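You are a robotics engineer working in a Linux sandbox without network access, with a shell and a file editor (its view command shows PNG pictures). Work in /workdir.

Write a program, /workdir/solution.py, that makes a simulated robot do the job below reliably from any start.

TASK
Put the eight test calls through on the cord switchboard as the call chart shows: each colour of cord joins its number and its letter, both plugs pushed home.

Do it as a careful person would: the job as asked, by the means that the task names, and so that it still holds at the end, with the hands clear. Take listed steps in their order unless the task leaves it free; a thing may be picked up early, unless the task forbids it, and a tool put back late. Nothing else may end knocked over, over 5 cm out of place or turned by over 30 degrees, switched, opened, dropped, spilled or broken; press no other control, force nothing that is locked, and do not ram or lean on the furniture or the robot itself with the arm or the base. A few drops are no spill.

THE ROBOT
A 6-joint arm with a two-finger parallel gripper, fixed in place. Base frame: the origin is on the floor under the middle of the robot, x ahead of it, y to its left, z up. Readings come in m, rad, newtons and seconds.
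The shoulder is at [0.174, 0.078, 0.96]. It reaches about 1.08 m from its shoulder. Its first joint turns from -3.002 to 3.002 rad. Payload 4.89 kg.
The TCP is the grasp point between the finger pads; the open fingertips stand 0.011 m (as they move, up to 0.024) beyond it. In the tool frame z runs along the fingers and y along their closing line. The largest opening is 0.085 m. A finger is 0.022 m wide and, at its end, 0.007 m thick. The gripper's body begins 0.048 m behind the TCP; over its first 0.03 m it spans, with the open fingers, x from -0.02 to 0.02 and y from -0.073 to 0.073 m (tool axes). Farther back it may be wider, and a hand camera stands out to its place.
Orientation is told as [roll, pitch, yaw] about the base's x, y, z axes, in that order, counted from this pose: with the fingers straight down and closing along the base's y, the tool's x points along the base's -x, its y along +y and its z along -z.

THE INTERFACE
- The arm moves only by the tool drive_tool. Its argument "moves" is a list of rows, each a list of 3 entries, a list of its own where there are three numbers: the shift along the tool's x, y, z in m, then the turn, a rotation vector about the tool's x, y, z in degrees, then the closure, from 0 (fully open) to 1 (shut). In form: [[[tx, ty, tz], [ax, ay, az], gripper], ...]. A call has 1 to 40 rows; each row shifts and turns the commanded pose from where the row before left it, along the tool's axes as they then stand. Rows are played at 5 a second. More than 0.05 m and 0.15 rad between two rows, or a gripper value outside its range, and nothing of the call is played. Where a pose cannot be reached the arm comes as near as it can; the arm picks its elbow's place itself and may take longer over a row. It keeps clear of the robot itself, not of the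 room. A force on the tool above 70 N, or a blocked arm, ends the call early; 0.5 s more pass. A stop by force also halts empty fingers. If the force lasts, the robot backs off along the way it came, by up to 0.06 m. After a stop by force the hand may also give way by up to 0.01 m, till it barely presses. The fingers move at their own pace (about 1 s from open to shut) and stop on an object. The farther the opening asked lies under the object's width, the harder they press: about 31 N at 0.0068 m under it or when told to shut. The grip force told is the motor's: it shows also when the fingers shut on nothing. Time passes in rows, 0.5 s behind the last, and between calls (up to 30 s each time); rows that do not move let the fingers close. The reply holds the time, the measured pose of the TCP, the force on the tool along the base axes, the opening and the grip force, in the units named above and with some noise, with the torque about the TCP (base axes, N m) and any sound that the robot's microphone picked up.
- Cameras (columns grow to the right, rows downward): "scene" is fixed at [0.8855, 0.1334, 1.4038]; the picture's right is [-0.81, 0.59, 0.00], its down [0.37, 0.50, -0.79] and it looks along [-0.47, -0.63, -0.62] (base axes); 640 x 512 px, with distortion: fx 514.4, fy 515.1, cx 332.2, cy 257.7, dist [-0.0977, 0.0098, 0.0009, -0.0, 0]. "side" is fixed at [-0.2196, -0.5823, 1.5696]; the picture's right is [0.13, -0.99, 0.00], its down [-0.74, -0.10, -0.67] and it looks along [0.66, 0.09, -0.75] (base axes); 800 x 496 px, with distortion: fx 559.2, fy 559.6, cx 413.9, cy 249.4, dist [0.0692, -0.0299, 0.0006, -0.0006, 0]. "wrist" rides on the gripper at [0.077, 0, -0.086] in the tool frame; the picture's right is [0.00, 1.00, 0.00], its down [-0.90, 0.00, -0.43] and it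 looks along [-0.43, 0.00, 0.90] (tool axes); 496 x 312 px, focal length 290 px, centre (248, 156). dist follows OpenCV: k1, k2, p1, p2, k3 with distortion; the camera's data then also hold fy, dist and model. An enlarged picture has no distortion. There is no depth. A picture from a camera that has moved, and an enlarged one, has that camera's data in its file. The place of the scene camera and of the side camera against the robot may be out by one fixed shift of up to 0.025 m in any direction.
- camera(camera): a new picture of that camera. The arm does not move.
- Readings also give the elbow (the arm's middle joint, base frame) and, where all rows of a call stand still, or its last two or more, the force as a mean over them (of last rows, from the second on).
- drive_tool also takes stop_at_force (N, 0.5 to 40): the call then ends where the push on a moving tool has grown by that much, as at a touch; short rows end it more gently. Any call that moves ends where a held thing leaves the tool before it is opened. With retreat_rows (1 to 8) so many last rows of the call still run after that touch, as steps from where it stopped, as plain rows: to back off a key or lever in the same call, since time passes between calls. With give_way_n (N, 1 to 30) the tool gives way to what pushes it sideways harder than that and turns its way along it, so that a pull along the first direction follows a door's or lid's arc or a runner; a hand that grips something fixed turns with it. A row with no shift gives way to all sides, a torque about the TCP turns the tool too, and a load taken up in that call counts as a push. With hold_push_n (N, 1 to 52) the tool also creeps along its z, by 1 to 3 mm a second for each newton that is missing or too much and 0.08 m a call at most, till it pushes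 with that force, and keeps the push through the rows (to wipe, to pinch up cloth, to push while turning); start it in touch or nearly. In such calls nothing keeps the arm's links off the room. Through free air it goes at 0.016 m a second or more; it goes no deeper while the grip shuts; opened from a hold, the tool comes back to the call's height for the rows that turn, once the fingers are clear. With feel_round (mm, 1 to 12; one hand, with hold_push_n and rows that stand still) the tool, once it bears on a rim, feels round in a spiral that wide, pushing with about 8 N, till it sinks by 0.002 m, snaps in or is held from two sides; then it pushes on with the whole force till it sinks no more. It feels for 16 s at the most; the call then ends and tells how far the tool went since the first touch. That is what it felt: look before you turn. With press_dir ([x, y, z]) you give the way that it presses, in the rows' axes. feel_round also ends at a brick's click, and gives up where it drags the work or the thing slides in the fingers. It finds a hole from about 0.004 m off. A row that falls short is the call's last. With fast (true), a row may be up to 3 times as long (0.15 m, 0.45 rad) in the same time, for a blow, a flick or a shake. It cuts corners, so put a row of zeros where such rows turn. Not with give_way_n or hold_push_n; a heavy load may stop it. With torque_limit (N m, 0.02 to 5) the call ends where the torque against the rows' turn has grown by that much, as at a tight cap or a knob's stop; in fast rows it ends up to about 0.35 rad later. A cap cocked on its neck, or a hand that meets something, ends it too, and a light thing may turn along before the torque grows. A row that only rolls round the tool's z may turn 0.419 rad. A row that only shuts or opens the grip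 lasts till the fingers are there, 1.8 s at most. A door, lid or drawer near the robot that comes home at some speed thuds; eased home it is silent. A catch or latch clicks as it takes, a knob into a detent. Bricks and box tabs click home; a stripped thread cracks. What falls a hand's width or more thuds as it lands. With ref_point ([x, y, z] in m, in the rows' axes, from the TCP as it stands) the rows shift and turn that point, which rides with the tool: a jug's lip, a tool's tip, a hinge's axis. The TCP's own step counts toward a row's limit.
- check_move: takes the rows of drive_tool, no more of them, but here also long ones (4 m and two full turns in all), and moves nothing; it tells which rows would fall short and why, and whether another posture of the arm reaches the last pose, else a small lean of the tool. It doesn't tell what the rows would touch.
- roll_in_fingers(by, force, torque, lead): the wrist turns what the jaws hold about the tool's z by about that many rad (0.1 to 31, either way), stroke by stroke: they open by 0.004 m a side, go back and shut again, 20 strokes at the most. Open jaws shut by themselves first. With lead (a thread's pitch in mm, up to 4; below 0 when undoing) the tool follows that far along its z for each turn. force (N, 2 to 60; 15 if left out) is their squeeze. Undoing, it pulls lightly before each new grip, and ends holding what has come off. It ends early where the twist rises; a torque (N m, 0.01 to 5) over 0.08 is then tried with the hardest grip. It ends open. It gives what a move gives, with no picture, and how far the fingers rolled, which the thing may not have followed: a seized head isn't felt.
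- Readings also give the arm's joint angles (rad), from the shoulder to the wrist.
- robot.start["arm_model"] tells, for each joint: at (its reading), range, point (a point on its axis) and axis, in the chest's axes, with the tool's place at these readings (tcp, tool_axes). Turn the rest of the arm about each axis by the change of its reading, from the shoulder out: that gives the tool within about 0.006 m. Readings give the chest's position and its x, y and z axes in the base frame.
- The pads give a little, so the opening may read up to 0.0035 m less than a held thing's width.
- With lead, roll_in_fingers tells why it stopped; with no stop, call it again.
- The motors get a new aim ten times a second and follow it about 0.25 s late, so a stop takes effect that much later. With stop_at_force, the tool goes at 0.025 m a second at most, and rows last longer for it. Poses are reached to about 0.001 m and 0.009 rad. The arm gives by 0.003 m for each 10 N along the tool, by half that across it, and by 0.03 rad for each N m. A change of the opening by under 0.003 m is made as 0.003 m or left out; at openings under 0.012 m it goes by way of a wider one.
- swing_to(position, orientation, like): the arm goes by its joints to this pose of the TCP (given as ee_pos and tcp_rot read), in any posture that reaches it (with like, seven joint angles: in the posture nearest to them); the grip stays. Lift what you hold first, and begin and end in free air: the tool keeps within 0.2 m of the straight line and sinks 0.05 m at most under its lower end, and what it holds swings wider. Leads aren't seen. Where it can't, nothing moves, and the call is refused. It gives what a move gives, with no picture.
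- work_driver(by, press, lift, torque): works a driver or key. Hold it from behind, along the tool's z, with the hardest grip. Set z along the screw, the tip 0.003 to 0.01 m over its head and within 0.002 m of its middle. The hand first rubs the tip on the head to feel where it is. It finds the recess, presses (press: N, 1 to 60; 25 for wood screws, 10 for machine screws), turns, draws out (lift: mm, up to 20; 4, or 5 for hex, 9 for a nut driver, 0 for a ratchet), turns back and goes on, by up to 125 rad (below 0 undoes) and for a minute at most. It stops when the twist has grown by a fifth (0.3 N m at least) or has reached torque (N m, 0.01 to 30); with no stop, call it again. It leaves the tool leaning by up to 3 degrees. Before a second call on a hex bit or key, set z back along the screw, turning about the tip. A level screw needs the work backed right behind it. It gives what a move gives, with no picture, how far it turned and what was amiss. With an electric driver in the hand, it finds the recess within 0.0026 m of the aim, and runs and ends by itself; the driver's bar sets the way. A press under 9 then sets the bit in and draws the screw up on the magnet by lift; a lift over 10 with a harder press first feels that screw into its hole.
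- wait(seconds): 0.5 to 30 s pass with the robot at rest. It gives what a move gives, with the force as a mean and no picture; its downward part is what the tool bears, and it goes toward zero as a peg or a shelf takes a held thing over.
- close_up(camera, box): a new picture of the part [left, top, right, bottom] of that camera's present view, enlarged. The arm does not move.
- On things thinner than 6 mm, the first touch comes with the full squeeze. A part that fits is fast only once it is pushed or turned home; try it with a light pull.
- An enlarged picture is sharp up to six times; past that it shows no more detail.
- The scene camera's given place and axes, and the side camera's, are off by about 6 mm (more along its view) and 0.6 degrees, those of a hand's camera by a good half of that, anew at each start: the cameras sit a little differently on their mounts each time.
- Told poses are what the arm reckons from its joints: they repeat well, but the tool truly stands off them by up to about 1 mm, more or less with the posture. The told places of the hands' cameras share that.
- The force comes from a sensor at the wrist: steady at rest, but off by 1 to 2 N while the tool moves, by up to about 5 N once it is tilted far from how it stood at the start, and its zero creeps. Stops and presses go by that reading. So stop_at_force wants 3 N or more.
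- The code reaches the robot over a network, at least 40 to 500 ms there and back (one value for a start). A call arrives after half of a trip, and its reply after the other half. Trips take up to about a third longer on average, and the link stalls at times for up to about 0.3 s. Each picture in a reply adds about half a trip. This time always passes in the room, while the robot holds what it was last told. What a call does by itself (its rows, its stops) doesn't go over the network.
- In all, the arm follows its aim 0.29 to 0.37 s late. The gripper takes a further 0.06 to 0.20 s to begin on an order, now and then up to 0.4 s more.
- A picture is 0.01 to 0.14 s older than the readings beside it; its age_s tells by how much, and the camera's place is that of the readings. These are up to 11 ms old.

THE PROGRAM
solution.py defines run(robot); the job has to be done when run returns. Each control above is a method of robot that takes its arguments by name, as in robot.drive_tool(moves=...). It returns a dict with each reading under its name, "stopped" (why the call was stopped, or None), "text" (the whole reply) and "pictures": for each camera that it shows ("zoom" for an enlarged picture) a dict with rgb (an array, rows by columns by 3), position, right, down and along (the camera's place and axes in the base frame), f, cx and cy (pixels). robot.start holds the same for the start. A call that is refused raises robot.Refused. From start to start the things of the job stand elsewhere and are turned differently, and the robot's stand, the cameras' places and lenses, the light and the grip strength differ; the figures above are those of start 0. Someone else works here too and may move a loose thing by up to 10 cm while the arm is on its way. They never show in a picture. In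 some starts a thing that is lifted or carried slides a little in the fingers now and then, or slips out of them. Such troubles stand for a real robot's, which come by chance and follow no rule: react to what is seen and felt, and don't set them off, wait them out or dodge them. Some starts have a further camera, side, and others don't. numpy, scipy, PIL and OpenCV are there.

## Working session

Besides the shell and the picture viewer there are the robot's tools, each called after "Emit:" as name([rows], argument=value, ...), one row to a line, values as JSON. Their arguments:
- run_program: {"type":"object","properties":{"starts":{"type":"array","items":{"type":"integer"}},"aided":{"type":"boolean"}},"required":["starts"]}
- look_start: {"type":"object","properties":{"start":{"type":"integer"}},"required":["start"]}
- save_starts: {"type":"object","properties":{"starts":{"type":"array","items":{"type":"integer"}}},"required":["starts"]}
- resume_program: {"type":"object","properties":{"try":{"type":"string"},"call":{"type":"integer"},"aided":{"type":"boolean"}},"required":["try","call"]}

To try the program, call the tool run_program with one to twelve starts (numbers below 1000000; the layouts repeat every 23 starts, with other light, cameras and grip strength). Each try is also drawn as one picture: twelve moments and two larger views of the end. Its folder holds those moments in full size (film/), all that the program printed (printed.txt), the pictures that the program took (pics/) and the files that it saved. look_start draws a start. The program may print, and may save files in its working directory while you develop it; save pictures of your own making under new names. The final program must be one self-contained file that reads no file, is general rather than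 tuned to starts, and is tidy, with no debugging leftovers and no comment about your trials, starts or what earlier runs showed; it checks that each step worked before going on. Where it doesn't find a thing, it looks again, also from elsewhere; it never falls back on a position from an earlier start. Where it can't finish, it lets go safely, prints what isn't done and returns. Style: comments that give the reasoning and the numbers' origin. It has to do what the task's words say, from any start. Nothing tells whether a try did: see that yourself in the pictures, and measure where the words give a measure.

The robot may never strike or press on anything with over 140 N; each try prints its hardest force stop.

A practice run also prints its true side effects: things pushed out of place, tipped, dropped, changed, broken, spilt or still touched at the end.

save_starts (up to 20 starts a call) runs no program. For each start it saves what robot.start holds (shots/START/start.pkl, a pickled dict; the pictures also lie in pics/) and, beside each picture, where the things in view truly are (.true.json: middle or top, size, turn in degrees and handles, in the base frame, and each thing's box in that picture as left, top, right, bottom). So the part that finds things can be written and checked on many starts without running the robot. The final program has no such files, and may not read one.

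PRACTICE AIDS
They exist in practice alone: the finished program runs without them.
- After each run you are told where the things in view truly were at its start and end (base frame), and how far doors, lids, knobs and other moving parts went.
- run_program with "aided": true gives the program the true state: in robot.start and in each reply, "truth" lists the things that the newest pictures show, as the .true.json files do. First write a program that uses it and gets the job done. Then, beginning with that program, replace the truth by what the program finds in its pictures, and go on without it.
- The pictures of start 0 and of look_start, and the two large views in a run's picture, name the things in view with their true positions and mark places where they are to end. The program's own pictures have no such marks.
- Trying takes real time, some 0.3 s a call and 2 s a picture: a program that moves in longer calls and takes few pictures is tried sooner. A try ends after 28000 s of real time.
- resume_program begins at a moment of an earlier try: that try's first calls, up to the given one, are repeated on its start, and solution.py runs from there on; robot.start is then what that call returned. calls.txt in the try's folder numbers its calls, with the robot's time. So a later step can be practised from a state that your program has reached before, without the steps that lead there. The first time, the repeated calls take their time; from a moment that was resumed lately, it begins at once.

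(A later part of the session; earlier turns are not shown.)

```bash
cd /workdir/dev; cat src/a_head.py src/b*.py src/c*.py
```

```text
"""Put the test calls through on a cord switchboard.

The wrist camera measures the board by its brass rings and reads the call chart by comparing its characters with the
board's own labels. The cords are then taken one by one, those that lie on top first. A lying plug is gripped by the
rear of its barrel, with the fingers leaning back over its cord, so that a turn of the hand stands it upright. While the
first plug goes to its jack, the second dangles and is laid on a free part of the table, from where it is taken next.
Each plug is pushed in, and a touch on its rear then tells whether it is home. Every step begins with a new look, so
a step that failed is simply planned again. At the end each jack is inspected.

Lengths are in m, angles in rad, forces in N. The sizes of board, chart, plugs and hand are the objects' own, as
enlarged pictures give them; where things stand, and which call goes where, is found anew each time.
"""

from collections import Counter
from contextlib import suppress
from functools import lru_cache
from itertools import chain, product

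import cv2
import numpy as np
from scipy.optimize import least_squares, linear_sum_assignment
from scipy.spatial.transform import Rotation

UP = np.array([0.0, 0.0, 1.0])
TOOL_AT_ZERO = np.diag([-1.0, 1.0, -1.0])   # the tool's axes at roll = pitch = yaw = 0


class Setback(Exception):
    """A step did not work; the job looks again and goes on from what it then sees."""


# ---------------------------------------------------------------- geometry and pictures

def unit(v):
    return v / np.linalg.norm(v, axis=-1, keepdims=True)


def level(yaw):
    """The level unit vector with this heading."""
    return np.array([np.cos(yaw), np.sin(yaw), 0.0])


def heading(v):
    return float(np.arctan2(v[1], v[0]))


def wrap(angle):
    return (angle + np.pi) % (2 * np.pi) - np.pi


def turn(rotvec):
    return Rotation.from_rotvec(rotvec).as_matrix()


def around(centre, half):
    """Four points on the level of centre, at this distance from it."""
    return centre + half * np.array([[1, 0, 0], [-1, 0, 0], [0, 1, 0], [0, -1, 0]])


def hand_axes(yaw, tilt):
    """Tool axes with a level closing line: x heads for yaw, z tips that way by tilt."""
    ahead = level(yaw)
    z = ahead * np.sin(tilt) - UP * np.cos(tilt)
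    x = ahead * np.cos(tilt) + UP * np.sin(tilt)
    return np.column_stack([x, np.cross(z, x), z])


class View:
    """A picture with its camera."""

    def __init__(self, picture):
        self.rgb = np.asarray(picture["rgb"], np.float32)
        self.position = np.array(picture["position"], float)
        axes = np.column_stack([picture[k] for k in ("right", "down", "along")])
        self.axes = Rotation.from_matrix(axes).as_matrix()
        self.told = (self.position, self.axes)
        self.focal = np.array([picture["f"], picture.get("fy", picture["f"])], float)
        self.centre = np.array([picture["cx"], picture["cy"]], float) - 0.5
        self.dist = picture.get("dist")
        self.size = np.array(self.rgb.shape[1::-1])
        self.tones = None   # worked out when first needed

    def remount(self, error):
        """Correct the told pose by a shift and a turn in the camera's own axes."""
        position, axes = self.told
        self.position = position + axes @ error[:3]
        self.axes = axes @ turn(error[3:])
        return self

    def pixels(self, points):
        """Where points of the base frame show in the picture (OpenCV's lens model)."""
        seen = (points - self.position) @ self.axes
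        depth = np.maximum(seen[..., 2], 1e-3)
        x, y = seen[..., 0] / depth, seen[..., 1] / depth
        if self.dist is not None:
            k1, k2, p1, p2, k3 = self.dist
            r2 = np.minimum(x * x + y * y, 1.5)   # the polynomial folds back far outside the picture
            gain = 1 + r2 * (k1 + r2 * (k2 + r2 * k3))
            x, y = (x * gain + 2 * p1 * x * y + p2 * (r2 + 2 * x * x),
                    y * gain + p1 * (r2 + 2 * y * y) + 2 * p2 * x * y)
        return np.stack([x, y], -1) * self.focal + self.centre

    def rays(self, pixels):
        flat = (np.asarray(pixels, float).reshape(-1, 2) - self.centre) / self.focal
        if self.dist is not None:
            flat = cv2.undistortPoints(flat[:, None], np.eye(3), np.array(self.dist, float))[:, 0]
        return unit(np.column_stack([flat, np.ones(len(flat))]) @ self.axes.T)

    def on_level(self, pixels, height):
        """The points at this height that the pixels show."""
        rays = self.rays(pixels)
        return self.position + rays * ((height - self.position[2]) / rays[:, 2:])

    def inside(self, pixels, margin=0):
        return np.all((pixels >= margin) & (pixels <= self.size - 1 - margin), axis=-1)

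    def sample(self, pixels, image=None):
        """Colours (or values of image) at a two-dimensional array of pixel places."""
        image = self.rgb if image is None else image
        pixels = np.clip(pixels, -5000, 5000).astype(np.float32)
        return cv2.remap(image, pixels[..., 0], pixels[..., 1], cv2.INTER_LINEAR,
                         borderMode=cv2.BORDER_REPLICATE)


def plane_grid(centre, right, down, half, step):
    """Points of a plane, as an array of rows and columns."""
    across = np.arange(-half[0], half[0] + step / 2, step)
    along = np.arange(-half[1], half[1] + step / 2, step)
    return centre + across[None, :, None] * right + along[:, None, None] * down


def best_steps(merit, size, rounds, samples):
    """Cross-entropy search for the best vector of a given size, from a standard normal spread."""
    random = np.random.default_rng(0)
    mean, root = np.zeros(size), np.eye(size)
    for progress in np.linspace(0, 1, rounds):
        steps = mean + random.normal(size=(samples, size)) @ root.T
        elite = steps[np.argsort(-merit(steps, progress))[:samples // 7]]
        # A quarter of the old spread is kept, so that the search does not close in too early.
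        root = np.linalg.cholesky(0.75 * (elite - mean).T @ (elite - mean) / len(elite) + 0.25 * root @ root.T)
        mean = elite.mean(0)
    return mean


# ---------------------------------------------------------------- the switchboard

JACKS = "12345678ABCDEFGH"
PITCH, ROW_GAP, RING_R = 0.040, 0.070, 0.0086   # two rows of eight jacks, each in a brass ring
BOARD_HALF, BOARD_HEIGHT = np.array([0.171, 0.073]), 0.060
LABEL_SHIFT = 0.021                             # from a jack outward to its label


class Board:
    """The switchboard: x runs from jack 8 to jack 1, y from the numbers to the letters."""

    def __init__(self, x, y, top, yaw):
        self.pose = np.array([x, y, top, yaw], float)
        self.centre, self.top, self.yaw = self.pose[:3], top, yaw
        self.table = top - BOARD_HEIGHT
        self.axes = turn(UP * yaw)
        index = np.arange(16)
        flat = np.column_stack([(3.5 - index % 8) * PITCH, (index // 8 - 0.5) * ROW_GAP, 0 * index])
        self.jacks = self.centre + flat @ self.axes.T

    def jack(self, name):
        return self.jacks[JACKS.index(name)]

    def local(self, points):
        return (points - self.centre) @ self.axes


def brassiness(rgb):
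    """How yellow a pixel is, whatever its brightness."""
    return (0.5 * (rgb[..., 0] + rgb[..., 1]) - rgb[..., 2]) / (rgb.mean(-1) + 25)


def find_board(view, top, centre, half):
    """(rings found, board): the pattern of the jacks laid on the most yellow spots at this height near centre."""
    step = 0.002
    grid = plane_grid(np.append(centre[:2], top), level(0), level(np.pi / 2), (half, half), step)
    pixels = view.pixels(grid)
    yellow = brassiness(view.sample(pixels))
    # The difference of two blurs brings out spots of a ring's size, which is four steps in radius.
    yellow = cv2.GaussianBlur(yellow, (0, 0), 2.5) - cv2.GaussianBlur(yellow, (0, 0), 6)
    peak = (yellow == cv2.dilate(yellow, np.ones((9, 9)))) & (yellow > 0.03) & view.inside(pixels, 3)
    spots = grid[peak][np.argsort(-yellow[peak])[:150]]
    best = (0, None)
    gaps = np.linalg.norm(spots[:, None] - spots, axis=-1)
    # Any two spots about three pitches apart may be in one row. The slack allows for a wrong height.
    for a, b in zip(*np.nonzero(abs(gaps - 3 * PITCH) < 0.008)):
        yaw = heading(spots[b] - spots[a])
        if spots[a] @ level(yaw + np.pi / 2) > 0:   # the pattern is the same both ways round; the board faces its user
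            continue
        model = Board(0, 0, 0, yaw).jacks
        scale = gaps[a, b] / (3 * PITCH)
        for anchor in (3, 4, 5, 6, 7, 11, 12, 13, 14, 15):
            placed = spots[a] + (model - model[anchor]) * scale
            miss = np.linalg.norm(placed[:, None] - spots, axis=-1).min(1)
            score = np.clip(1.5 - miss / 0.004, 0, 1).sum()
            if score > best[0]:
                best = (score, Board(*placed.mean(0), yaw))
    return best


def ring_centre(view, guess, search):
    """The pixel of a jack's middle, from the outer edge of its brass ring, or None."""
    step = 0.00025
    if not view.inside(view.pixels(guess), 2):
        return None
    # A ring-shaped template finds it roughly, up to search away from the guess.
    half = RING_R + 0.003 + search
    grid = plane_grid(guess, level(0), level(np.pi / 2), (half, half), 2 * step)
    radius = np.hypot(*np.mgrid[-21:22, -21:22]) * 2 * step
    ring = ((radius > 0.55 * RING_R) & (radius < RING_R)).astype(np.float32)
    match = cv2.matchTemplate(brassiness(view.sample(view.pixels(grid))), ring, cv2.TM_CCOEFF_NORMED)
    _, quality, _, (col, row) = cv2.minMaxLoc(match)
    if quality < 0.5:
        return None
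    centre = grid[row + 21, col + 21]
    # A circle is then fitted to where the light falls off along 48 spokes. A cord or the pin may hide a third of them.
    angles = np.linspace(0, 2 * np.pi, 48, endpoint=False)
    spokes = np.column_stack([np.cos(angles), np.sin(angles), 0 * angles])
    radii = RING_R + np.arange(-8, 9) * step
    for _ in range(2):
        pixels = view.pixels(centre + spokes[:, None] * radii[:, None])
        light = view.sample(pixels)[..., :2].mean(-1)
        fall = np.maximum(light[:, :-1] - light[:, 1:], 0) ** 2
        edge = fall @ (radii[:-1] + step / 2) / (fall.sum(1) + 1e-9)
        good = view.inside(pixels).all(1) & (light[:, :6].max(1) > 1.25 * light[:, -6:].min(1) + 5)
        design = np.column_stack([spokes[:, :2], np.ones(len(spokes))])
        for limit in (0.0008, 0.0004, 0.0003):
            if good.sum() < 32:
                return None
            fit = np.linalg.lstsq(design[good], edge[good], rcond=None)[0]
            good &= abs(design @ fit - edge) < limit
        centre = centre + np.append(fit[:2], 0)
    return view.pixels(centre) if abs(fit[2] - RING_R) < 0.001 else None


def see_rings(view, board, search):
    """A sighting: the picture, the numbers of the jacks that it shows, and their pixels."""
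    found = [(k, ring_centre(view, jack, search)) for k, jack in enumerate(board.jacks)]
    found = [(k, pixel) for k, pixel in found if pixel is not None]
    return view, np.array([k for k, _ in found], int), np.array([p for _, p in found]).reshape(-1, 2)


def fit_board(sightings, board):
    """The board's pose and the wrist camera's mounting error that explain the rings best."""
    spread = np.array([0.004] * 3 + [0.006] * 3)   # how far off a hand camera is said to sit
    noise = 0.0003                                 # a third of a pixel at the usual distance

    def misses(guess):
        jacks = Board(*guess[:4]).jacks
        parts = [guess[4:] / spread * 0.3]
        for view, index, pixels in sightings:
            view.remount(guess[4:])
            metres = np.linalg.norm(jacks[index] - view.position, axis=1) / view.focal[0]
            parts.append(((view.pixels(jacks[index]) - pixels) * metres[:, None]).ravel() / noise)
        return np.concatenate(parts)

    fit = least_squares(misses, np.append(board.pose, np.zeros(6)), loss="soft_l1", x_scale=0.001)
    error = noise * np.sqrt(np.mean(misses(fit.x)[6:] ** 2))
    return Board(*fit.x[:4]), fit.x[4:], error


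def label_strips(view, board):
    """The brightness along the two strips of labels, in standard deviations from its mean."""
    strips = np.vstack([plane_grid(board.centre + side * (ROW_GAP / 2 + LABEL_SHIFT) * board.axes[:, 1],
                                   board.axes[:, 0], board.axes[:, 1], (BOARD_HALF[0], 0.011), 0.001)
                        for side in (-1, 1)])
    light = view.sample(view.pixels(strips), cv2.GaussianBlur(view.rgb.mean(-1), (0, 0), 1))
    return (light - light.mean()) / (light.std() + 1e-6)


def follow_board(view, board, strips):
    """The board where its label strips now lie, and how well they match there (up to 1).

    The strips serve because the rings are hidden once plugs stand in them."""
    def placed(change):
        return Board(*(board.pose + np.insert(change, 2, 0)))

    def refined(change):
        # The unknowns are offset by 1, as the solver's difference steps are relative to them.
        fit = least_squares(lambda x: (label_strips(view, placed(x - 1)) - strips).ravel(), np.add(change, 1),
                            loss="soft_l1", f_scale=0.2, diff_step=3e-4, x_scale=[0.001, 0.001, 0.006], max_nfev=15)
        return np.mean(label_strips(view, placed(fit.x - 1)) * strips), fit.x - 1

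    match, change = refined(np.zeros(3))
    if match < 0.75:
        # Search 0.12 m all round, as someone may have moved it by 0.1 m.
        guesses, rows = [], len(strips) // 2
        gap = round((ROW_GAP + 2 * LABEL_SHIFT) / 0.001)
        for angle in np.radians(np.arange(-30, 31, 1.5)):
            axes = placed([0, 0, angle]).axes
            grid = plane_grid(board.centre, axes[:, 0], axes[:, 1], np.array([BOARD_HALF[0], 0.067]) + 0.12, 0.001)
            light = view.sample(view.pixels(grid)).mean(-1)
            both = (cv2.matchTemplate(light[:-gap], strips[:rows], cv2.TM_CCOEFF_NORMED)
                    + cv2.matchTemplate(light[gap:], strips[rows:], cv2.TM_CCOEFF_NORMED))
            _, score, _, place = cv2.minMaxLoc(both)
            guesses.append((score, [*(axes[:2, :2] @ (0.001 * np.array(place) - 0.12)), angle]))
        match, change = max((match, change), refined(max(guesses)[1]), key=lambda fit: fit[0])
    return placed(change), match


# ---------------------------------------------------------------- the arm

FULL_OPENING = 0.085
SIGHT_LEAN = np.radians(18)   # off the tool's z: 7 degrees above the wrist camera's axis, clear of the fingers


class Kinematics:
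    """Closed-form joint angles of the six-joint arm, elbow up and wrist as at the start."""

    def __init__(self, start):
        model = start["arm_model"]
        used = [k for k, axis in enumerate(model["axis"]) if np.any(axis)]
        chest = np.array(start["chest position"])
        point = np.array(model["point"])[used] + chest
        self.range = np.array(model["range"])[used]
        self.foot = point[0]
        side = np.array(model["axis"])[used[1]]
        tcp, tool_z = np.array(model["tcp"]) + chest, np.array(model["tool_axes"][2])
        self.hand = (tcp - point[4]) @ tool_z
        wrist = tcp - self.hand * tool_z
        self.offset = (wrist - self.foot) @ side
        flat = point - np.outer((point - self.foot) @ side, side)
        self.upper, self.fore = np.linalg.norm(np.diff(flat[1:4], axis=0), axis=1)
        self.knuckle = np.linalg.norm(wrist - point[4])

    def solve(self, position, axes):
        """Joint angles, and the places of elbow, forearm's end, first and second wrist joint."""
        wrist = position - self.hand * axes[:, 2]
        span = np.hypot(*(wrist - self.foot)[:2])
        if span < 2 * self.offset:
            return None
        swing = heading(wrist - self.foot) - np.arcsin(self.offset / span)
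        out, side = level(swing), level(swing + np.pi / 2)
        link = unit(np.cross(side, axes[:, 2]))
        first = wrist + self.knuckle * link
        reach, rise = (first - self.foot) @ out, (first - self.foot)[2]
        bend = (reach ** 2 + rise ** 2 - self.upper ** 2 - self.fore ** 2) / (2 * self.upper * self.fore)
        if abs(bend) > 1:
            return None
        elbow = np.arccos(bend)
        lift = np.arctan2(reach, rise) - np.arctan2(self.fore * np.sin(elbow), self.upper + self.fore * bend)
        nod = wrap(lift + elbow + np.arctan2(-link[2], -link @ out) - np.pi / 2) + np.pi / 2
        roll = np.arctan2(np.cross(link, axes[:, 0]) @ axes[:, 2], link @ axes[:, 0])
        angles = np.array([swing, lift, elbow, nod, np.arccos(side @ axes[:, 2]), roll])
        knee = self.foot + self.upper * (out * np.sin(lift) + UP * np.cos(lift))
        return angles, np.array([knee, first - self.offset * side, first, wrist])

    def joints(self, pose):
        """The places of the joints at a pose, or None where the arm cannot take it with something to spare."""
        solution = self.solve(pose.position, pose.axes)
        if solution is None:
            return None
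        angles, joints = solution
        swing, _, elbow, _, wrist, _ = angles
        knee, end = (joints[:2] - self.foot) @ level(swing)
        height = joints[1, 2] - self.foot[2]
        # The robot's own camera mast stands to its right rear. It stops the swing at -1.97 rad, and earlier where the
        # forearm's end, the elbow or a high wrist passes it. These bounds and the pedestal's are check_move's.
        off_mast = swing > -1.95 + max(0, 0.13 - 11 * (end - 0.25) ** 2, 0.10 - 8 * (knee - 0.165) ** 2,
                                       8.5 * (height - 0.47) * (end < 0.47))
        off_pedestal = height > -0.085 and np.hypot(*(pose.position - self.foot)[:2]) > 0.3
        in_range = np.all((angles > self.range[:, 0] + 0.08) & (angles < self.range[:, 1] - 0.08))
        supple = 0.3 < elbow < 2.7 and 0.25 < wrist < 2.5   # neither stretched out nor folded up
        return joints if off_mast and off_pedestal and in_range and supple else None


class Pose:
    """A place of the TCP with a level closing line (see hand_axes)."""

    def __init__(self, position, yaw, tilt):
        self.position, self.yaw, self.tilt = np.array(position, float), float(yaw), float(tilt)
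        self.axes = hand_axes(yaw, tilt)

    def shifted(self, shift):
        return Pose(self.position + shift, self.yaw, self.tilt)

    def towards(self, other, step, step_angle):
        """Poses on the straight way to other, other included."""
        angle = np.hypot(other.yaw - self.yaw, other.tilt - self.tilt)
        count = int(max(np.linalg.norm(other.position - self.position) / step, angle / step_angle)) + 1
        return [Pose(self.position + part * (other.position - self.position),
                     self.yaw + part * (other.yaw - self.yaw), self.tilt + part * (other.tilt - self.tilt))
                for part in np.arange(1, count + 1) / count]


class Arm:
    """The robot's controls, in poses of the base frame."""

    def __init__(self, robot):
        self.robot = robot
        self.kinematics = Kinematics(robot.start)
        self.mount = np.zeros(6)                # the wrist camera's error (see View.remount)
        self.opening = FULL_OPENING             # what the next rows ask of the fingers
        self.clicks = 0                         # how often a plug has been heard to latch
        self.take(robot.start)
        self.aim = (self.position, self.axes)   # the commanded pose, from which rows count
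        position, axes = View(robot.start["pictures"]["wrist"]).told
        self.camera = (self.axes.T @ (position - self.position), self.axes.T @ axes)

    def take(self, reading):
        self.reading = reading
        self.position = np.array(reading["ee_pos"], float)
        self.axes = Rotation.from_euler("xyz", reading["tcp_rot"]).as_matrix() @ TOOL_AT_ZERO
        self.force = np.array(reading["wrist_force"], float)
        self.width = reading["width"]
        self.clicks += "snap" in str(reading.get("heard"))
        return reading

    def pose_at(self, position, yaw, tilt):
        """A pose whose yaw is counted from the heading at which the last joint is in mid range."""
        middle = heading(np.asarray(position) - self.kinematics.foot) + np.pi - 0.2
        return Pose(position, middle + wrap(yaw - middle), tilt)

    @property
    def pose(self):
        position, axes = self.aim
        yaw = heading(np.cross(UP, axes[:, 1]))
        return self.pose_at(position, yaw, np.arctan2(axes[:, 2] @ level(yaw), -axes[2, 2]))

    def drive(self, targets, **options):
        """Play one row for each (position, axes); tell whether all of them ran."""
        for begin in range(0, len(targets), 40):
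            position, axes = self.aim
            rows = []
            for next_position, next_axes in targets[begin:begin + 40]:
                rotvec = Rotation.from_matrix(axes.T @ next_axes).as_rotvec(degrees=True)
                rows.append([(axes.T @ (next_position - position)).tolist(), rotvec.tolist(),
                             float(1 - self.opening / FULL_OPENING)])
                position, axes = next_position, next_axes
            self.take(self.robot.drive_tool(moves=rows, **options))
            if self.reading["stopped"] or "out of reach" in self.reading["text"]:
                self.aim = (self.position, self.axes)
                return False
            self.aim = (position, axes)
        return True

    def move(self, *poses, step=0.04, **options):
        """Go through these poses on straight lines, in rows that keep under the limits of 0.05 m and 0.15 rad."""
        way = [self.pose]
        for pose in poses:
            way += way[-1].towards(pose, step, 0.13)
        return self.drive([(pose.position, pose.axes) for pose in way[1:]], **options)

    def settle(self, pose):
        """Come to rest on pose. A stop by force leaves the commanded pose unknown by a little; this clears that."""
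        self.move(pose, step=0.02)
        self.rest()
        self.aim = (self.position, self.axes)
        self.drive([(pose.position, pose.axes)] * 2)

    def grip(self, opening):
        self.opening = opening
        self.drive([self.aim])
        return self.width

    def rest(self, seconds=0.5):
        self.take(self.robot.wait(seconds=seconds))

    def look(self, camera="wrist"):
        view = View(self.robot.camera(camera=camera)["pictures"][camera])
        return view.remount(self.mount) if camera == "wrist" else view

    def zoom(self, points, camera="wrist"):
        """An enlarged picture that shows these points, as far as the camera sees them."""
        whole = View(self.robot.start["pictures"][camera])
        if camera == "wrist":
            whole.told = (self.position + self.axes @ self.camera[0], self.axes @ self.camera[1])
            whole.remount(self.mount)
        pixels = whole.pixels(np.reshape(points, (-1, 3)))
        half = whole.size / 2 * np.clip(np.max(np.ptp(pixels, axis=0) / whole.size), 1 / 6, 1)   # sharp up to six times
        middle = np.clip((pixels.min(0) + pixels.max(0)) / 2, half, whole.size - half)
        box = [int(round(edge)) for edge in (*(middle - half), *(middle + half))]
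        view = View(self.robot.close_up(camera=camera, box=box)["pictures"]["zoom"])
        return view.remount(self.mount) if camera == "wrist" else view

    def looking_at(self, point, distance, yaw, tilt):
        """The pose from which the wrist camera sees point, a little above its middle and clear of the fingers."""
        sight = hand_axes(yaw, tilt - SIGHT_LEAN)[:, 2]
        return self.pose_at(point - distance * sight - hand_axes(yaw, tilt) @ self.camera[0], yaw, tilt)
```

```bash
cd /workdir/dev; cat src/d*.py src/e*.py
```

```text
# ---------------------------------------------------------------- plugs on the table and in the board

# Back from its tip, a plug has a brass pin, a barrel of its cord's colour, and a thin sleeve round the cord.
PIN_LENGTH, PIN_R = 0.030, 0.0032
BARREL_END, BARREL_R = 0.064, 0.00725
PLUG_LENGTH = 0.074
BARREL_MIDDLE = (PIN_LENGTH + BARREL_END) / 2
HUES = {"red": 3, "orange": 23, "yellow": 47, "green": 130, "blue": 222, "purple": 273}   # degrees on the colour wheel


def plug_probes():
    """Spots just inside and outside a plug's outline: way back from the tip, way off the axis,
    how far an end face bulges there when seen aslant, and their weights for brass and for barrel."""
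    rows = []
    for inward in (-2.4, -1.4, -0.5, 0.5, 1.4, 2.4):   # in mm, as are the plug's sizes below
        sign = np.sign(inward)
        rows += [(inward, off, 0, sign, 0) for off in (-0.8, 0.8)]
        for side in (-1, 1):
            rows += [(back, side * (3.1 - inward), 0, sign, 0) for back in (3, 12, 17, 21, 25)]
            rows += [(back, side * (7.2 - inward), 0, 0, sign) for back in (34, 43, 52, 60)]
            rows += [(30 + inward, side * 5.3, -4.9, 0, sign), (64 - inward, side * 5.7, 4.4, 0, sign)]
    rows = np.array(rows) * [1e-3, 1e-3, 1e-3, 1, 1]
    rows[:, 3:] /= (rows[:, 3:] > 0).sum(0)
    return rows.T


PROBES = plug_probes()


def tones(view):
    """Brightness, redness and yellowness as logarithms. Shade changes only the first, so it counts little."""
    if view.tones is None:
        mix = np.array([[0.07, 0.07, 0.07], [1, -1, 0], [0.5, 0.5, -1]], np.float32)
        view.tones = np.log(cv2.GaussianBlur(view.rgb, (0, 0), 0.7) + 15) @ mix.T   # 15 levels drown the grain in black
    return view.tones


def brass(tone):
    """1 for the hue of a pin, 0 for grey, red, orange or green."""
    red, green_over_blue = tone[..., 1], tone[..., 2] - tone[..., 1] / 2
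    return np.clip(green_over_blue / 0.3 - 0.4, 0, 1) * np.clip(2 - abs(red - 0.1) / 0.22, 0, 1)


def likeness(tone, colour, ground):
    """1 for the given tone, 0 for that of the ground or for any other."""
    span = colour - ground
    share = (tone - ground) @ span / (span @ span + 0.005)
    stray = np.linalg.norm(tone - ground - share[..., None] * span, axis=-1) / (np.linalg.norm(span) + 0.1)
    return np.clip(1.5 * np.minimum(share, 1) - 0.25 - stray, 0, 1)


def colour_name(rgb, ground):
    """The cord colour nearest to rgb, on a ground of the given colour."""
    hue, saturation, _ = cv2.cvtColor(np.float32([[rgb]]) / 255, cv2.COLOR_RGB2HSV)[0, 0]
    if saturation < 0.33 or max(rgb) < 45:
        return "white" if np.mean(rgb) > 0.8 * np.mean(ground) else "black"
    return min(HUES, key=lambda name: abs(wrap(np.radians(hue - HUES[name]))))


def pin_direction(yaw, dip):
    return np.stack([np.cos(yaw) * np.cos(dip), np.sin(yaw) * np.cos(dip), -np.sin(dip)], -1)


class Plug:
    """The middle of a plug's barrel, and the heading and dip of the way its pin points."""

    def __init__(self, pose, colour=None):
        self.pose, self.colour = np.array(pose, float), colour
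        self.quality = self.score = 0.4   # how well it fits a picture, and how surely it is a plug; middling till seen
        self.tones = None                 # of its barrel and of the ground
        self.middle, (self.yaw, self.dip) = self.pose[:3], self.pose[3:]
        self.axis = pin_direction(self.yaw, self.dip)
        self.tip = self.middle + BARREL_MIDDLE * self.axis

    def at(self, back):
        """The points on its axis that lie so far back from the tip."""
        return self.tip - np.multiply.outer(back, self.axis)

    def patch(self, view, first, last, offsets, image=None):
        """What a picture shows on a stretch of the plug's axis, at some offsets from it."""
        across = unit(np.cross(self.axis, self.middle - view.position))
        points = self.at(np.linspace(first, last, 12)) + np.multiply.outer(offsets, across)[:, None]
        return view.sample(view.pixels(points), image)

    def shades(self, view, image=None):
        """The barrel's colour, and that of the ground beside the plug."""
        barrel = self.patch(view, 0.037, 0.057, np.linspace(-0.004, 0.004, 5), image)
        ground = self.patch(view, 0.0, 0.07, np.array([-0.02, -0.016, -0.012, 0.012, 0.016, 0.02]), image)
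        return np.median(barrel, axis=(0, 1)), np.median(ground, axis=(0, 1))


def plug_match(view, poses, barrel, ground):
    """For each pose, how well pin and barrel stand out from what is round them, each up to 1."""
    back, off, bulge, *weights = PROBES
    axis = pin_direction(poses[:, 3], poses[:, 4])[:, None]
    sight = unit(poses[:, None, :3] + (BARREL_MIDDLE - back[:, None]) * axis - view.position)
    across = np.cross(axis, sight)
    sine = np.maximum(np.linalg.norm(across, axis=-1), 0.3)
    back = back + bulge * abs(np.sum(axis * sight, axis=-1)) / sine
    spots = poses[:, None, :3] + (BARREL_MIDDLE - back)[..., None] * axis + (off / sine)[..., None] * across
    pixels = view.pixels(spots)
    tone, inside = view.sample(pixels, tones(view)), view.inside(pixels)
    return np.column_stack([(brass(tone) * inside) @ weights[0],
                            (likeness(tone, barrel, ground) * inside) @ weights[1]])


def fit_plug(views, guess, spread, rounds=10, samples=120, shades=None):
    """The pose near guess that matches the pictures best. Each column of spread is a way it may be off."""
    shades = shades or [guess.shades(views[0], tones(views[0]))] * len(views)

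    def merit(steps, _):
        poses = guess.pose + steps @ spread.T
        return (sum(plug_match(view, poses, *shade).mean(1) for view, shade in zip(views, shades))
                - 0.004 * np.sum(steps ** 2, axis=1))

    plug = Plug(guess.pose + spread @ best_steps(merit, spread.shape[1], rounds, samples), guess.colour)
    match = np.maximum([plug_match(view, plug.pose[None], *shade)[0] for view, shade in zip(views, shades)], 0)
    plug.quality = np.sqrt(match.prod(1)).mean()
    return plug


def on_a_level(shift, angle):
    """The spread for fit_plug of a plug whose height and dip are known."""
    return np.diag([shift, shift, 0, angle, 0])[:, [0, 1, 3]]


def cord_side(view, plug):
    """Above 0 where a cord of the barrel's colour leaves the tail, below where it seems to leave the tip."""
    sweep, shades = np.linspace(-0.010, 0.010, 15), plug.shades(view, tones(view))
    ahead, behind = (likeness(plug.patch(view, *stretch, sweep, tones(view)), *shades).max(0).mean()
                     for stretch in ((-0.014, -0.004), (0.098, 0.108)))
    return behind - ahead


def spot_barrels(view, centre, half):
    """(middle, heading) of even bars of a barrel's size near the level of centre, the best first."""
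    step = 0.0015   # a barrel is then 23 by 10 cells, and the middle of its pin lies 21 cells from its own
    hits = []
    ground = np.median(tones(view)[::4, ::4], axis=(0, 1))
    for yaw in np.radians(np.arange(0, 180, 10)):
        grid = plane_grid(centre, level(yaw), level(yaw + np.pi / 2), (half, half), step)
        pixels = view.pixels(grid)
        tone = view.sample(pixels, tones(view))
        barrel, flank, shoulder = (cv2.blur(tone, size) for size in ((19, 7), (19, 3), (3, 9)))
        spread = np.sqrt(np.maximum((cv2.blur(tone * tone, (19, 7)) - barrel * barrel).sum(-1), 0))

        def unlike(other, shift, axis):
            gap = barrel - np.roll(other, shift, axis)
            return np.sqrt(np.einsum("ijc,ijc->ij", gap, gap))

        sides = np.sqrt(unlike(flank, 7, 0) * unlike(flank, -7, 0))
        ends = np.sqrt(unlike(shoulder, 14, 1) * unlike(shoulder, -14, 1))
        contrast = np.minimum(np.sqrt(sides * np.minimum(1.5 * ends, sides)),
                              1.5 * np.linalg.norm(barrel - ground, axis=-1))
        pin = cv2.blur(brass(tone), (15, 5))
        pinned = np.clip(np.maximum(np.roll(pin, 21, 1), np.roll(pin, -21, 1)) / 0.3, 0, 1)
        score = contrast / (contrast + spread + 0.07) * np.sqrt(pinned) * view.inside(pixels)
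        peak = (score == cv2.dilate(score, np.ones((7, 15)))) & (score > 0.4)
        hits += [(value, spot, yaw) for value, spot in zip(score[peak], grid[peak])]
    found = []
    for _, spot, yaw in sorted(hits, key=lambda hit: -hit[0]):
        if all(np.linalg.norm(spot - other) > 0.012 for other, _ in found):
            found.append((spot, yaw))
    return found[:30]


def spot_plugs(view, centre, half):
    """The plugs that one picture shows, taken to lie on the level of centre; the surest first."""
    plugs = []
    for spot, yaw in spot_barrels(view, centre, half):
        for way in (yaw, yaw + np.pi):
            guess = Plug([*spot, way, 0])
            if brass(guess.patch(view, 0, 0.028, np.linspace(-0.006, 0.006, 7), tones(view))).mean() > 0.05:
                plug = fit_plug([view], guess, on_a_level(0.002, 0.07), rounds=6, samples=56)
                plug.colour, plug.tones = colour_name(*plug.shades(view)), plug.shades(view, tones(view))
                # A yellow cord looks like a pin, but goes on where a pin would end. Others only curl there by chance.
                least = 0 if plug.colour == "yellow" else 0.65
                plug.score = plug.quality * np.clip(0.8 + 0.5 * cord_side(view, plug), least, 1)
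                # Blur eats into a dark outline on a bright ground and halves the barrel's match.
                plug.score *= np.sqrt(2) if plug.colour == "black" else 1
                plugs.append(plug)
    return distinct(plugs)


def distinct(plugs):
    """Of plugs that take up the same place, the surest."""
    kept = []
    for plug in sorted(plugs, key=lambda plug: -plug.score):
        line = plug.at(np.linspace(0.015, BARREL_END, 8))
        if plug.score > 0.2 and all(np.linalg.norm(line - other.middle, axis=1).min() > 0.009 for other in kept):
            kept.append(plug)
    return kept


def raise_plug(plug, top_view, side_view):
    """A plug spotted from above, with the height and dip that a second picture gives it."""
    ray = unit(top_view.position - plug.middle)
    shades = [plug.shades(top_view, tones(top_view))] * 2
    heights, dips = np.meshgrid(np.arange(-0.004, 0.075, 0.002), np.radians(np.arange(-45, 61, 3)))
    # Turning about the line that keeps the plug's picture in the top view on its axis.
    lift = unit(ray - (ray @ plug.axis) * plug.axis)
    axes = np.cos(dips).reshape(-1, 1) * plug.axis - np.sin(dips).reshape(-1, 1) * lift
    poses = np.column_stack([plug.middle + heights.reshape(-1, 1) * ray,
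                             np.arctan2(axes[:, 1], axes[:, 0]), -np.arcsin(axes[:, 2])])
    merit = sum(plug_match(view, poses, *shades[0]).mean(1) for view in (top_view, side_view))
    best = Plug(poses[np.argmax(merit)], plug.colour)
    raised = fit_plug([top_view, side_view], best, np.diag([0.0015, 0.0015, 0.002, 0.03, 0.05]), shades=shades)
    raised.score, raised.tones = plug.score, plug.tones
    return raised


def rested(plug, floor):
    """The plug with no more dip than its height leaves room for: shadows bias the dip, the height is good to 1 mm."""
    rise = plug.middle[2] - floor - BARREL_R
    rise *= rise > 0.0012
    on_barrel = rise / (BARREL_END - BARREL_MIDDLE)
    on_tip = (rise + BARREL_R - PIN_R) / (BARREL_MIDDLE - PIN_R)
    result = Plug([*plug.middle[:2], floor + BARREL_R + rise, plug.yaw,
                   np.arcsin(np.clip(np.sin(plug.dip - 0.02), -on_barrel, min(on_barrel, on_tip)))], plug.colour)
    result.score, result.tones = plug.score, plug.tones
    return result


def uncovered(views, plugs, board):
    """The colours whose cord shows without a break from plug to plug, so that no other lies across it."""
    # The pictures are joined into one map of the table, with five cells to a cord's thickness.
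    step, half = 0.0008, np.array([0.56, 0.28])
    grid = plane_grid(board.centre + (0.004 - BOARD_HEIGHT) * UP, board.axes[:, 0], board.axes[:, 1], half, step)
    tone, nearest = np.zeros(grid.shape, np.float32), np.ones(grid.shape[:2])
    for view in views:
        pixels = view.pixels(grid)
        off_middle = abs(2 * pixels / view.size - 1).max(-1)
        better = off_middle < nearest
        tone[better], nearest[better] = view.sample(pixels, tones(view))[better], off_middle[better]
    colours = sorted({plug.colour for plug in plugs})
    pairs = [[plug for plug in plugs if plug.colour == colour] for colour in colours]
    spans = np.array([np.mean([np.subtract(*plug.tones) for plug in pair], axis=0) for pair in pairs])
    ground = cv2.resize(cv2.medianBlur(tone[::12, ::12], 5), tone.shape[1::-1])
    along = (tone - ground) @ unit(spans).T
    winner = along.argmax(-1)
    winner[(along.max(-1) < 0.35 * np.linalg.norm(spans, axis=1)[winner]) | (nearest == 1)] = -1
    free = set()
    for index, (colour, pair) in enumerate(zip(colours, pairs)):
        # Gaps that shade or glare leave in a cord are bridged, but not where another cord fills them.
        own, other = np.uint8(winner == index), np.uint8((winner >= 0) & (winner != index))
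        bridges = cv2.dilate(own, np.ones((9, 9))) & ~cv2.dilate(other, np.ones((3, 3)))
        _, parts = cv2.connectedComponents(own | bridges)
        cells = [np.int32((board.local(plug.middle)[:2] + half) / step) for plug in pair]
        ends = [set(parts[max(row - 8, 0):row + 9, max(col - 8, 0):col + 9].ravel()) - {0} for col, row in cells]
        if len(ends) == 2 and ends[0] & ends[1]:
            free.add(colour)
    return free


def shows_home(view, jack, colour):
    """Whether a plug of this colour stands in the jack with its barrel down on the ring.

    Seen aslant, such a barrel leaves only the ring's outer rim in sight. Brass 1.5 mm further in shows a gap."""
    step, sight = 0.00025, unit(view.position - jack)
    heights = np.arange(-0.004, 0.014, step)
    spokes = np.array([level(heading(sight) + angle) for angle in np.linspace(-0.6, 0.6, 7)])
    pixels = view.pixels(jack + BARREL_R * spokes[:, None] + heights[:, None] * UP)
    rgb, tone, barrel = view.sample(pixels), view.sample(pixels, tones(view)), heights > 0.007
    outer = np.argmax(np.diff(np.median(rgb[:, :20, 0], axis=0))) + 1
    inner = outer + max(2, int((RING_R - BARREL_R) * np.tan(np.arcsin(sight[2])) / step))
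    unlike = np.median(np.linalg.norm(tone - np.median(tone[:, barrel], axis=(0, 1)), axis=-1), axis=0)
    # The board's face is black, so a barrel has to be well above it to count as white.
    seen = colour_name(np.median(rgb[:, barrel], axis=(0, 1)), 1.5 * np.median(rgb[:, 0], axis=0) + 15)
    no_gap = unlike[inner + 6:inner + 9].mean() < 0.5 * unlike[outer + 1:inner].max()
    return view.inside(pixels).all() and seen == colour and no_gap


# ---------------------------------------------------------------- a plug in the fingers

GRIP = 0.058   # from the tip back to where the pads hold the barrel, about which a plug turns in them
OUTLINE, SHOULDER, BAND, REAR = range(4)


def plug_edges():
    """Short stretches of a plug's edges: their kinds, and for nine points of each the way back
    from the tip, the radius and the angle round the axis from the side that faces the camera."""
    pin, barrel = 0.00315, 0.00728   # the radii as a close-up shows them; the ways back below are in mm
    edges = [(OUTLINE, stretch, radius, [side * np.pi / 2] * 2) for side in (-1, 1)
             for radius, ends in ((pin, (16, 22, 28)), (barrel, (31.5, 36, 42, 52, 61)))
             for stretch in zip(ends, ends[1:])]
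    edges += [(BAND, [back] * 2, pin, arc)
              for back, arc in ((8.85, (-0.8, 0.8)), (14.45, (-0.8, 0)), (14.45, (0, 0.8)))]
    edges += [(kind, [back] * 2, barrel, arc) for kind, back in ((SHOULDER, 30), (REAR, 63))
              for arc in ((-1.05, -0.5), (-0.3, 0.3), (0.5, 1.05))]
    points = [[np.linspace(*stretch, 9) / 1000, np.full(9, radius), np.linspace(*arc, 9)]
              for _, stretch, radius, arc in edges]
    return np.array([edge[0] for edge in edges]), np.transpose(points, (1, 0, 2))


EDGE_KINDS, EDGES = plug_edges()


def edge_points(grips, axes, camera):
    """For each pose of a plug, the points of its edges and the directions across them."""
    back, radius, angle = EDGES[..., None]
    grips, axes, outline = grips[:, None, None], axes[:, None, None], (EDGE_KINDS == OUTLINE)[:, None, None]
    across = np.cross(axes, camera - grips)
    angle = angle - outline * np.sign(angle) * radius / np.linalg.norm(across, axis=-1, keepdims=True)
    across = unit(across)
    points = grips + (GRIP - back) * axes + radius * (np.cos(angle) * np.cross(across, axes) + np.sin(angle) * across)
    return points, np.where(outline, np.sign(angle) * across, -axes)


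def edge_strength(view, points, normals, offsets, gap):
    """For each pose, edge and offset from it, how strongly the picture shows an edge of that kind."""
    def colour(shift):
        spots = points[:, :, None] + (offsets + shift)[:, None, None] * normals[:, :, None]
        return view.sample(view.pixels(spots).reshape(len(spots), -1, 2)).reshape(spots.shape).mean(-2)

    rise = colour(gap) - colour(-gap)
    dark = np.minimum(colour(-2 * gap - 0.0003), colour(2 * gap + 0.0003)) - colour(0)
    # The pin's bands are dark lines, and the barrel's rear face is lit from above.
    strength = np.select([EDGE_KINDS[:, None] == BAND, EDGE_KINDS[:, None] == REAR],
                         [dark.mean(-1), rise.mean(-1)], np.sqrt(np.mean(rise ** 2, axis=-1)))
    return np.sqrt(3) * np.maximum(strength, 0)


def see_held(view, grip, axis, closing, looseness):
    """The share of a held plug's edges that fit the picture, and the grip point and axis with which they do.

    One picture is enough: at 0.1 m the plug's known sizes give its distance to about 1 mm."""
    aside = unit(closing - (closing @ axis) * axis)
    frame = np.array([axis, aside, np.cross(axis, aside)])
    # It slides along itself and nods easily, but the pads centre it and keep it nearly straight sideways.
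    spread = np.array([0.003 * looseness, 0.0005, 0.0012 * looseness, 0.03, 0.08 * looseness])

    def posed(steps):
        change = np.atleast_2d(steps) * spread
        return grip + change[:, :3] @ frame, unit(axis + change[:, 3:] @ frame[1:])

    def merit(steps, progress):
        gap = 0.0012 - 0.0008 * progress   # blunt at first, to catch edges from afar
        strength = edge_strength(view, *edge_points(*posed(steps), view.position), np.zeros(1), gap)[..., 0]
        return strength / (strength + 25) @ np.where(EDGE_KINDS == OUTLINE, 0.6, 1) - 0.08 * np.sum(steps ** 2, axis=1)

    def misses(steps, seen, scale):
        return np.sum((seen - view.pixels(edge_points(*posed(steps), view.position)[0][0])) * scale, axis=-1).mean(1)

    steps = best_steps(merit, 5, 8, int(300 * looseness))
    # Each edge is then placed finely across itself, and the pose is fitted to them; a weak edge counts less.
    for search in (0.0008, 0.0004):
        offsets = np.linspace(-2 * search, 2 * search, 65)
        points, normals = edge_points(*posed(steps), view.position)
        strength = edge_strength(view, points, normals, offsets, 0.00022)[0]
        likeliest = np.argmax(strength * np.exp(-0.5 * (offsets / search) ** 2), axis=1)
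        near = abs(offsets - offsets[likeliest, None]) < 0.00035
        peak = np.max(strength * near, axis=1)
        weight = np.maximum(strength - 0.6 * peak[:, None], 0) * near + 1e-9
        seen = view.pixels(points[0] + (weight @ offsets / weight.sum(1))[:, None, None] * normals[0])
        scale = view.pixels(points[0] + 0.001 * normals[0]) - view.pixels(points[0])
        scale *= 0.001 / np.sum(scale ** 2, axis=-1, keepdims=True)
        noise = np.hypot(0.00004, 0.0015 / (peak + 1))
        steps = least_squares(lambda x: np.append(misses(x, seen, scale) / noise, 0.7 * x), steps,
                              loss="cauchy", f_scale=1.5).x
    fitting = (abs(misses(steps, seen, scale)) < 0.0002) & (peak > 10)
    return fitting.mean(), *(part[0] for part in posed(steps))


# ---------------------------------------------------------------- the call chart

CHART_WIDTH, CHART_HEIGHT, CHART_LEAN = 0.422, 0.302, np.radians(30)
# Two columns of four cells, counted from the middle of the lower edge. Each has a number, a colour bar and a letter.
CELLS = np.array([(x, 0.224 - 0.0605 * row) for x in (-0.1035, 0.1035) for row in range(4)])
BAR_RISE, BAR_HALF, BADGE_SHIFT = 0.006, np.array([0.050, 0.0062]), 0.0705


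class Chart:
    """The call chart, by the middle of its lower edge and the heading of its lines."""

    def __init__(self, x, y, table, yaw):
        self.foot, self.yaw = np.array([x, y, table]), yaw
        self.right, self.back = level(yaw), level(yaw + np.pi / 2)
        self.up = UP * np.cos(CHART_LEAN) + self.back * np.sin(CHART_LEAN)

    def at(self, places):
        return self.foot + places[..., :1] * self.right + places[..., 1:] * self.up


def find_chart(view, board):
    """(score up to 1, chart): the place behind the board where the eight colour bars stand out most."""
    def bar_contrast(feet, yaw, along, rim):
        spots = np.array([[(x, y) for x in along] for y in (0, BAR_HALF[1] + rim, -BAR_HALF[1] - rim)])
        points = Chart(0, 0, board.table, yaw).at(CELLS[:, None, None] + [0, BAR_RISE] + spots)
        pixels = view.pixels(points.reshape(-1, 3) + feet[:, None])
        tone = view.sample(pixels, tones(view)).reshape(len(feet), *points.shape)
        bar = tone[:, :, :1].mean(3, keepdims=True)
        contrast = np.linalg.norm(tone[:, :, 1:] - bar, axis=-1).mean(-1).min(-1)
        uneven = np.linalg.norm(tone[:, :, :1] - bar, axis=-1).mean((2, 3))
        return np.clip((contrast - 2 * uneven) / (contrast + 0.2), 0, 1).mean(1)

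    def best(centre, right, half, step, yaws, along, rim):
        feet = plane_grid(centre, right * step[0] / step[1], np.cross(UP, right), half, step[1]).reshape(-1, 3)
        scores = np.array([bar_contrast(feet, yaw, along, rim) for yaw in yaws])
        turn_index, foot_index = np.unravel_index(np.argmax(scores), scores.shape)
        return scores.max(), feet[foot_index], yaws[turn_index]

    # First coarsely, over all the room behind the board and with long steps along the bars; then finely.
    behind = (board.centre - 0.3 * board.axes[:, 1]) * [1, 1, 0]
    _, foot, yaw = best(behind, board.axes[:, 0], (0.12, 0.22), (0.015, 0.006),
                        board.yaw + np.pi + np.radians(np.arange(-39, 40, 3)), (-0.035, 0, 0.035), 0.005)
    score, foot, yaw = best(foot, level(yaw), (0.021, 0.012), (0.0015, 0.0015), yaw + np.radians(np.arange(-4, 4.1, 1)),
                            np.linspace(-0.048, 0.048, 9), 0.002)
    return score, Chart(*foot[:2], board.table, yaw)


def glyph(view, centre, right, down, half):
    """The ink of a printed character, brought to a standard place and size."""
    light = view.sample(view.pixels(plane_grid(centre, right, down, half, half[1] / 24))).mean(-1)
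    paper, dark = np.percentile(light, (75, 4))
    ink = np.clip(1.5 * (paper - light) / (paper - dark + 1) - 0.5, 0, 1).astype(np.float32)
    # Only ink that reaches into the middle belongs to the character; the rest is the rim of its badge.
    _, labels = cv2.connectedComponents(np.uint8(ink > 0.15))
    core = labels[12:-12, labels.shape[1] // 4:-(labels.shape[1] // 4)]
    ink *= np.isin(labels, core[core > 0])
    moments = cv2.moments(ink + 1e-6)
    middle = np.array([moments["m10"], moments["m01"]]) / moments["m00"]
    scale = np.sqrt(np.array([moments["mu20"], moments["mu02"]]) / moments["m00"]) / 6
    standard = cv2.warpAffine(ink, np.column_stack([np.diag(scale), middle - 15.5 * scale]), (32, 32),
                              flags=cv2.WARP_INVERSE_MAP | cv2.INTER_LINEAR)
    standard = cv2.GaussianBlur(standard, (0, 0), 1.0).ravel()
    return unit(standard - standard.mean() + 1e-9)


def read_chart(view, chart, board, board_views):
    """{colour: (number, letter)} and the weakest match of a character with the board's labels."""
    jacks, weakest = [], 1
    for names, side in ((JACKS[:8], -1), (JACKS[8:], 1)):
        badges = [glyph(view, chart.at(cell + [side * BADGE_SHIFT, 0]), chart.right, -chart.up, (0.0145, 0.0155))
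                  for cell in CELLS]
        match = np.zeros((8, 8))
        for column, name in enumerate(names):
            place = board.jack(name) + side * LABEL_SHIFT * board.axes[:, 1]
            for seen in board_views:
                if seen.inside(seen.pixels(place), 12):
                    label = glyph(seen, place, -board.axes[:, 0], board.axes[:, 1], (0.010, 0.0075))
                    match[:, column] = np.maximum(match[:, column], np.dot(badges, label))
        cells, columns = linear_sum_assignment(-match)   # each jack takes one call
        jacks.append([names[column] for column in columns])
        weakest = min(weakest, match[cells, columns].min())
    colours = []
    for cell in CELLS:
        strip = plane_grid(chart.at(cell + [0, BAR_RISE]), chart.right, chart.up, (0.03, 0.002), 0.002)
        bar, paper = (np.median(view.sample(view.pixels(strip + rise * chart.up)), axis=(0, 1)) for rise in (0, 0.012))
        colours.append(colour_name(bar, paper))
    return dict(zip(colours, zip(*jacks))), weakest
```

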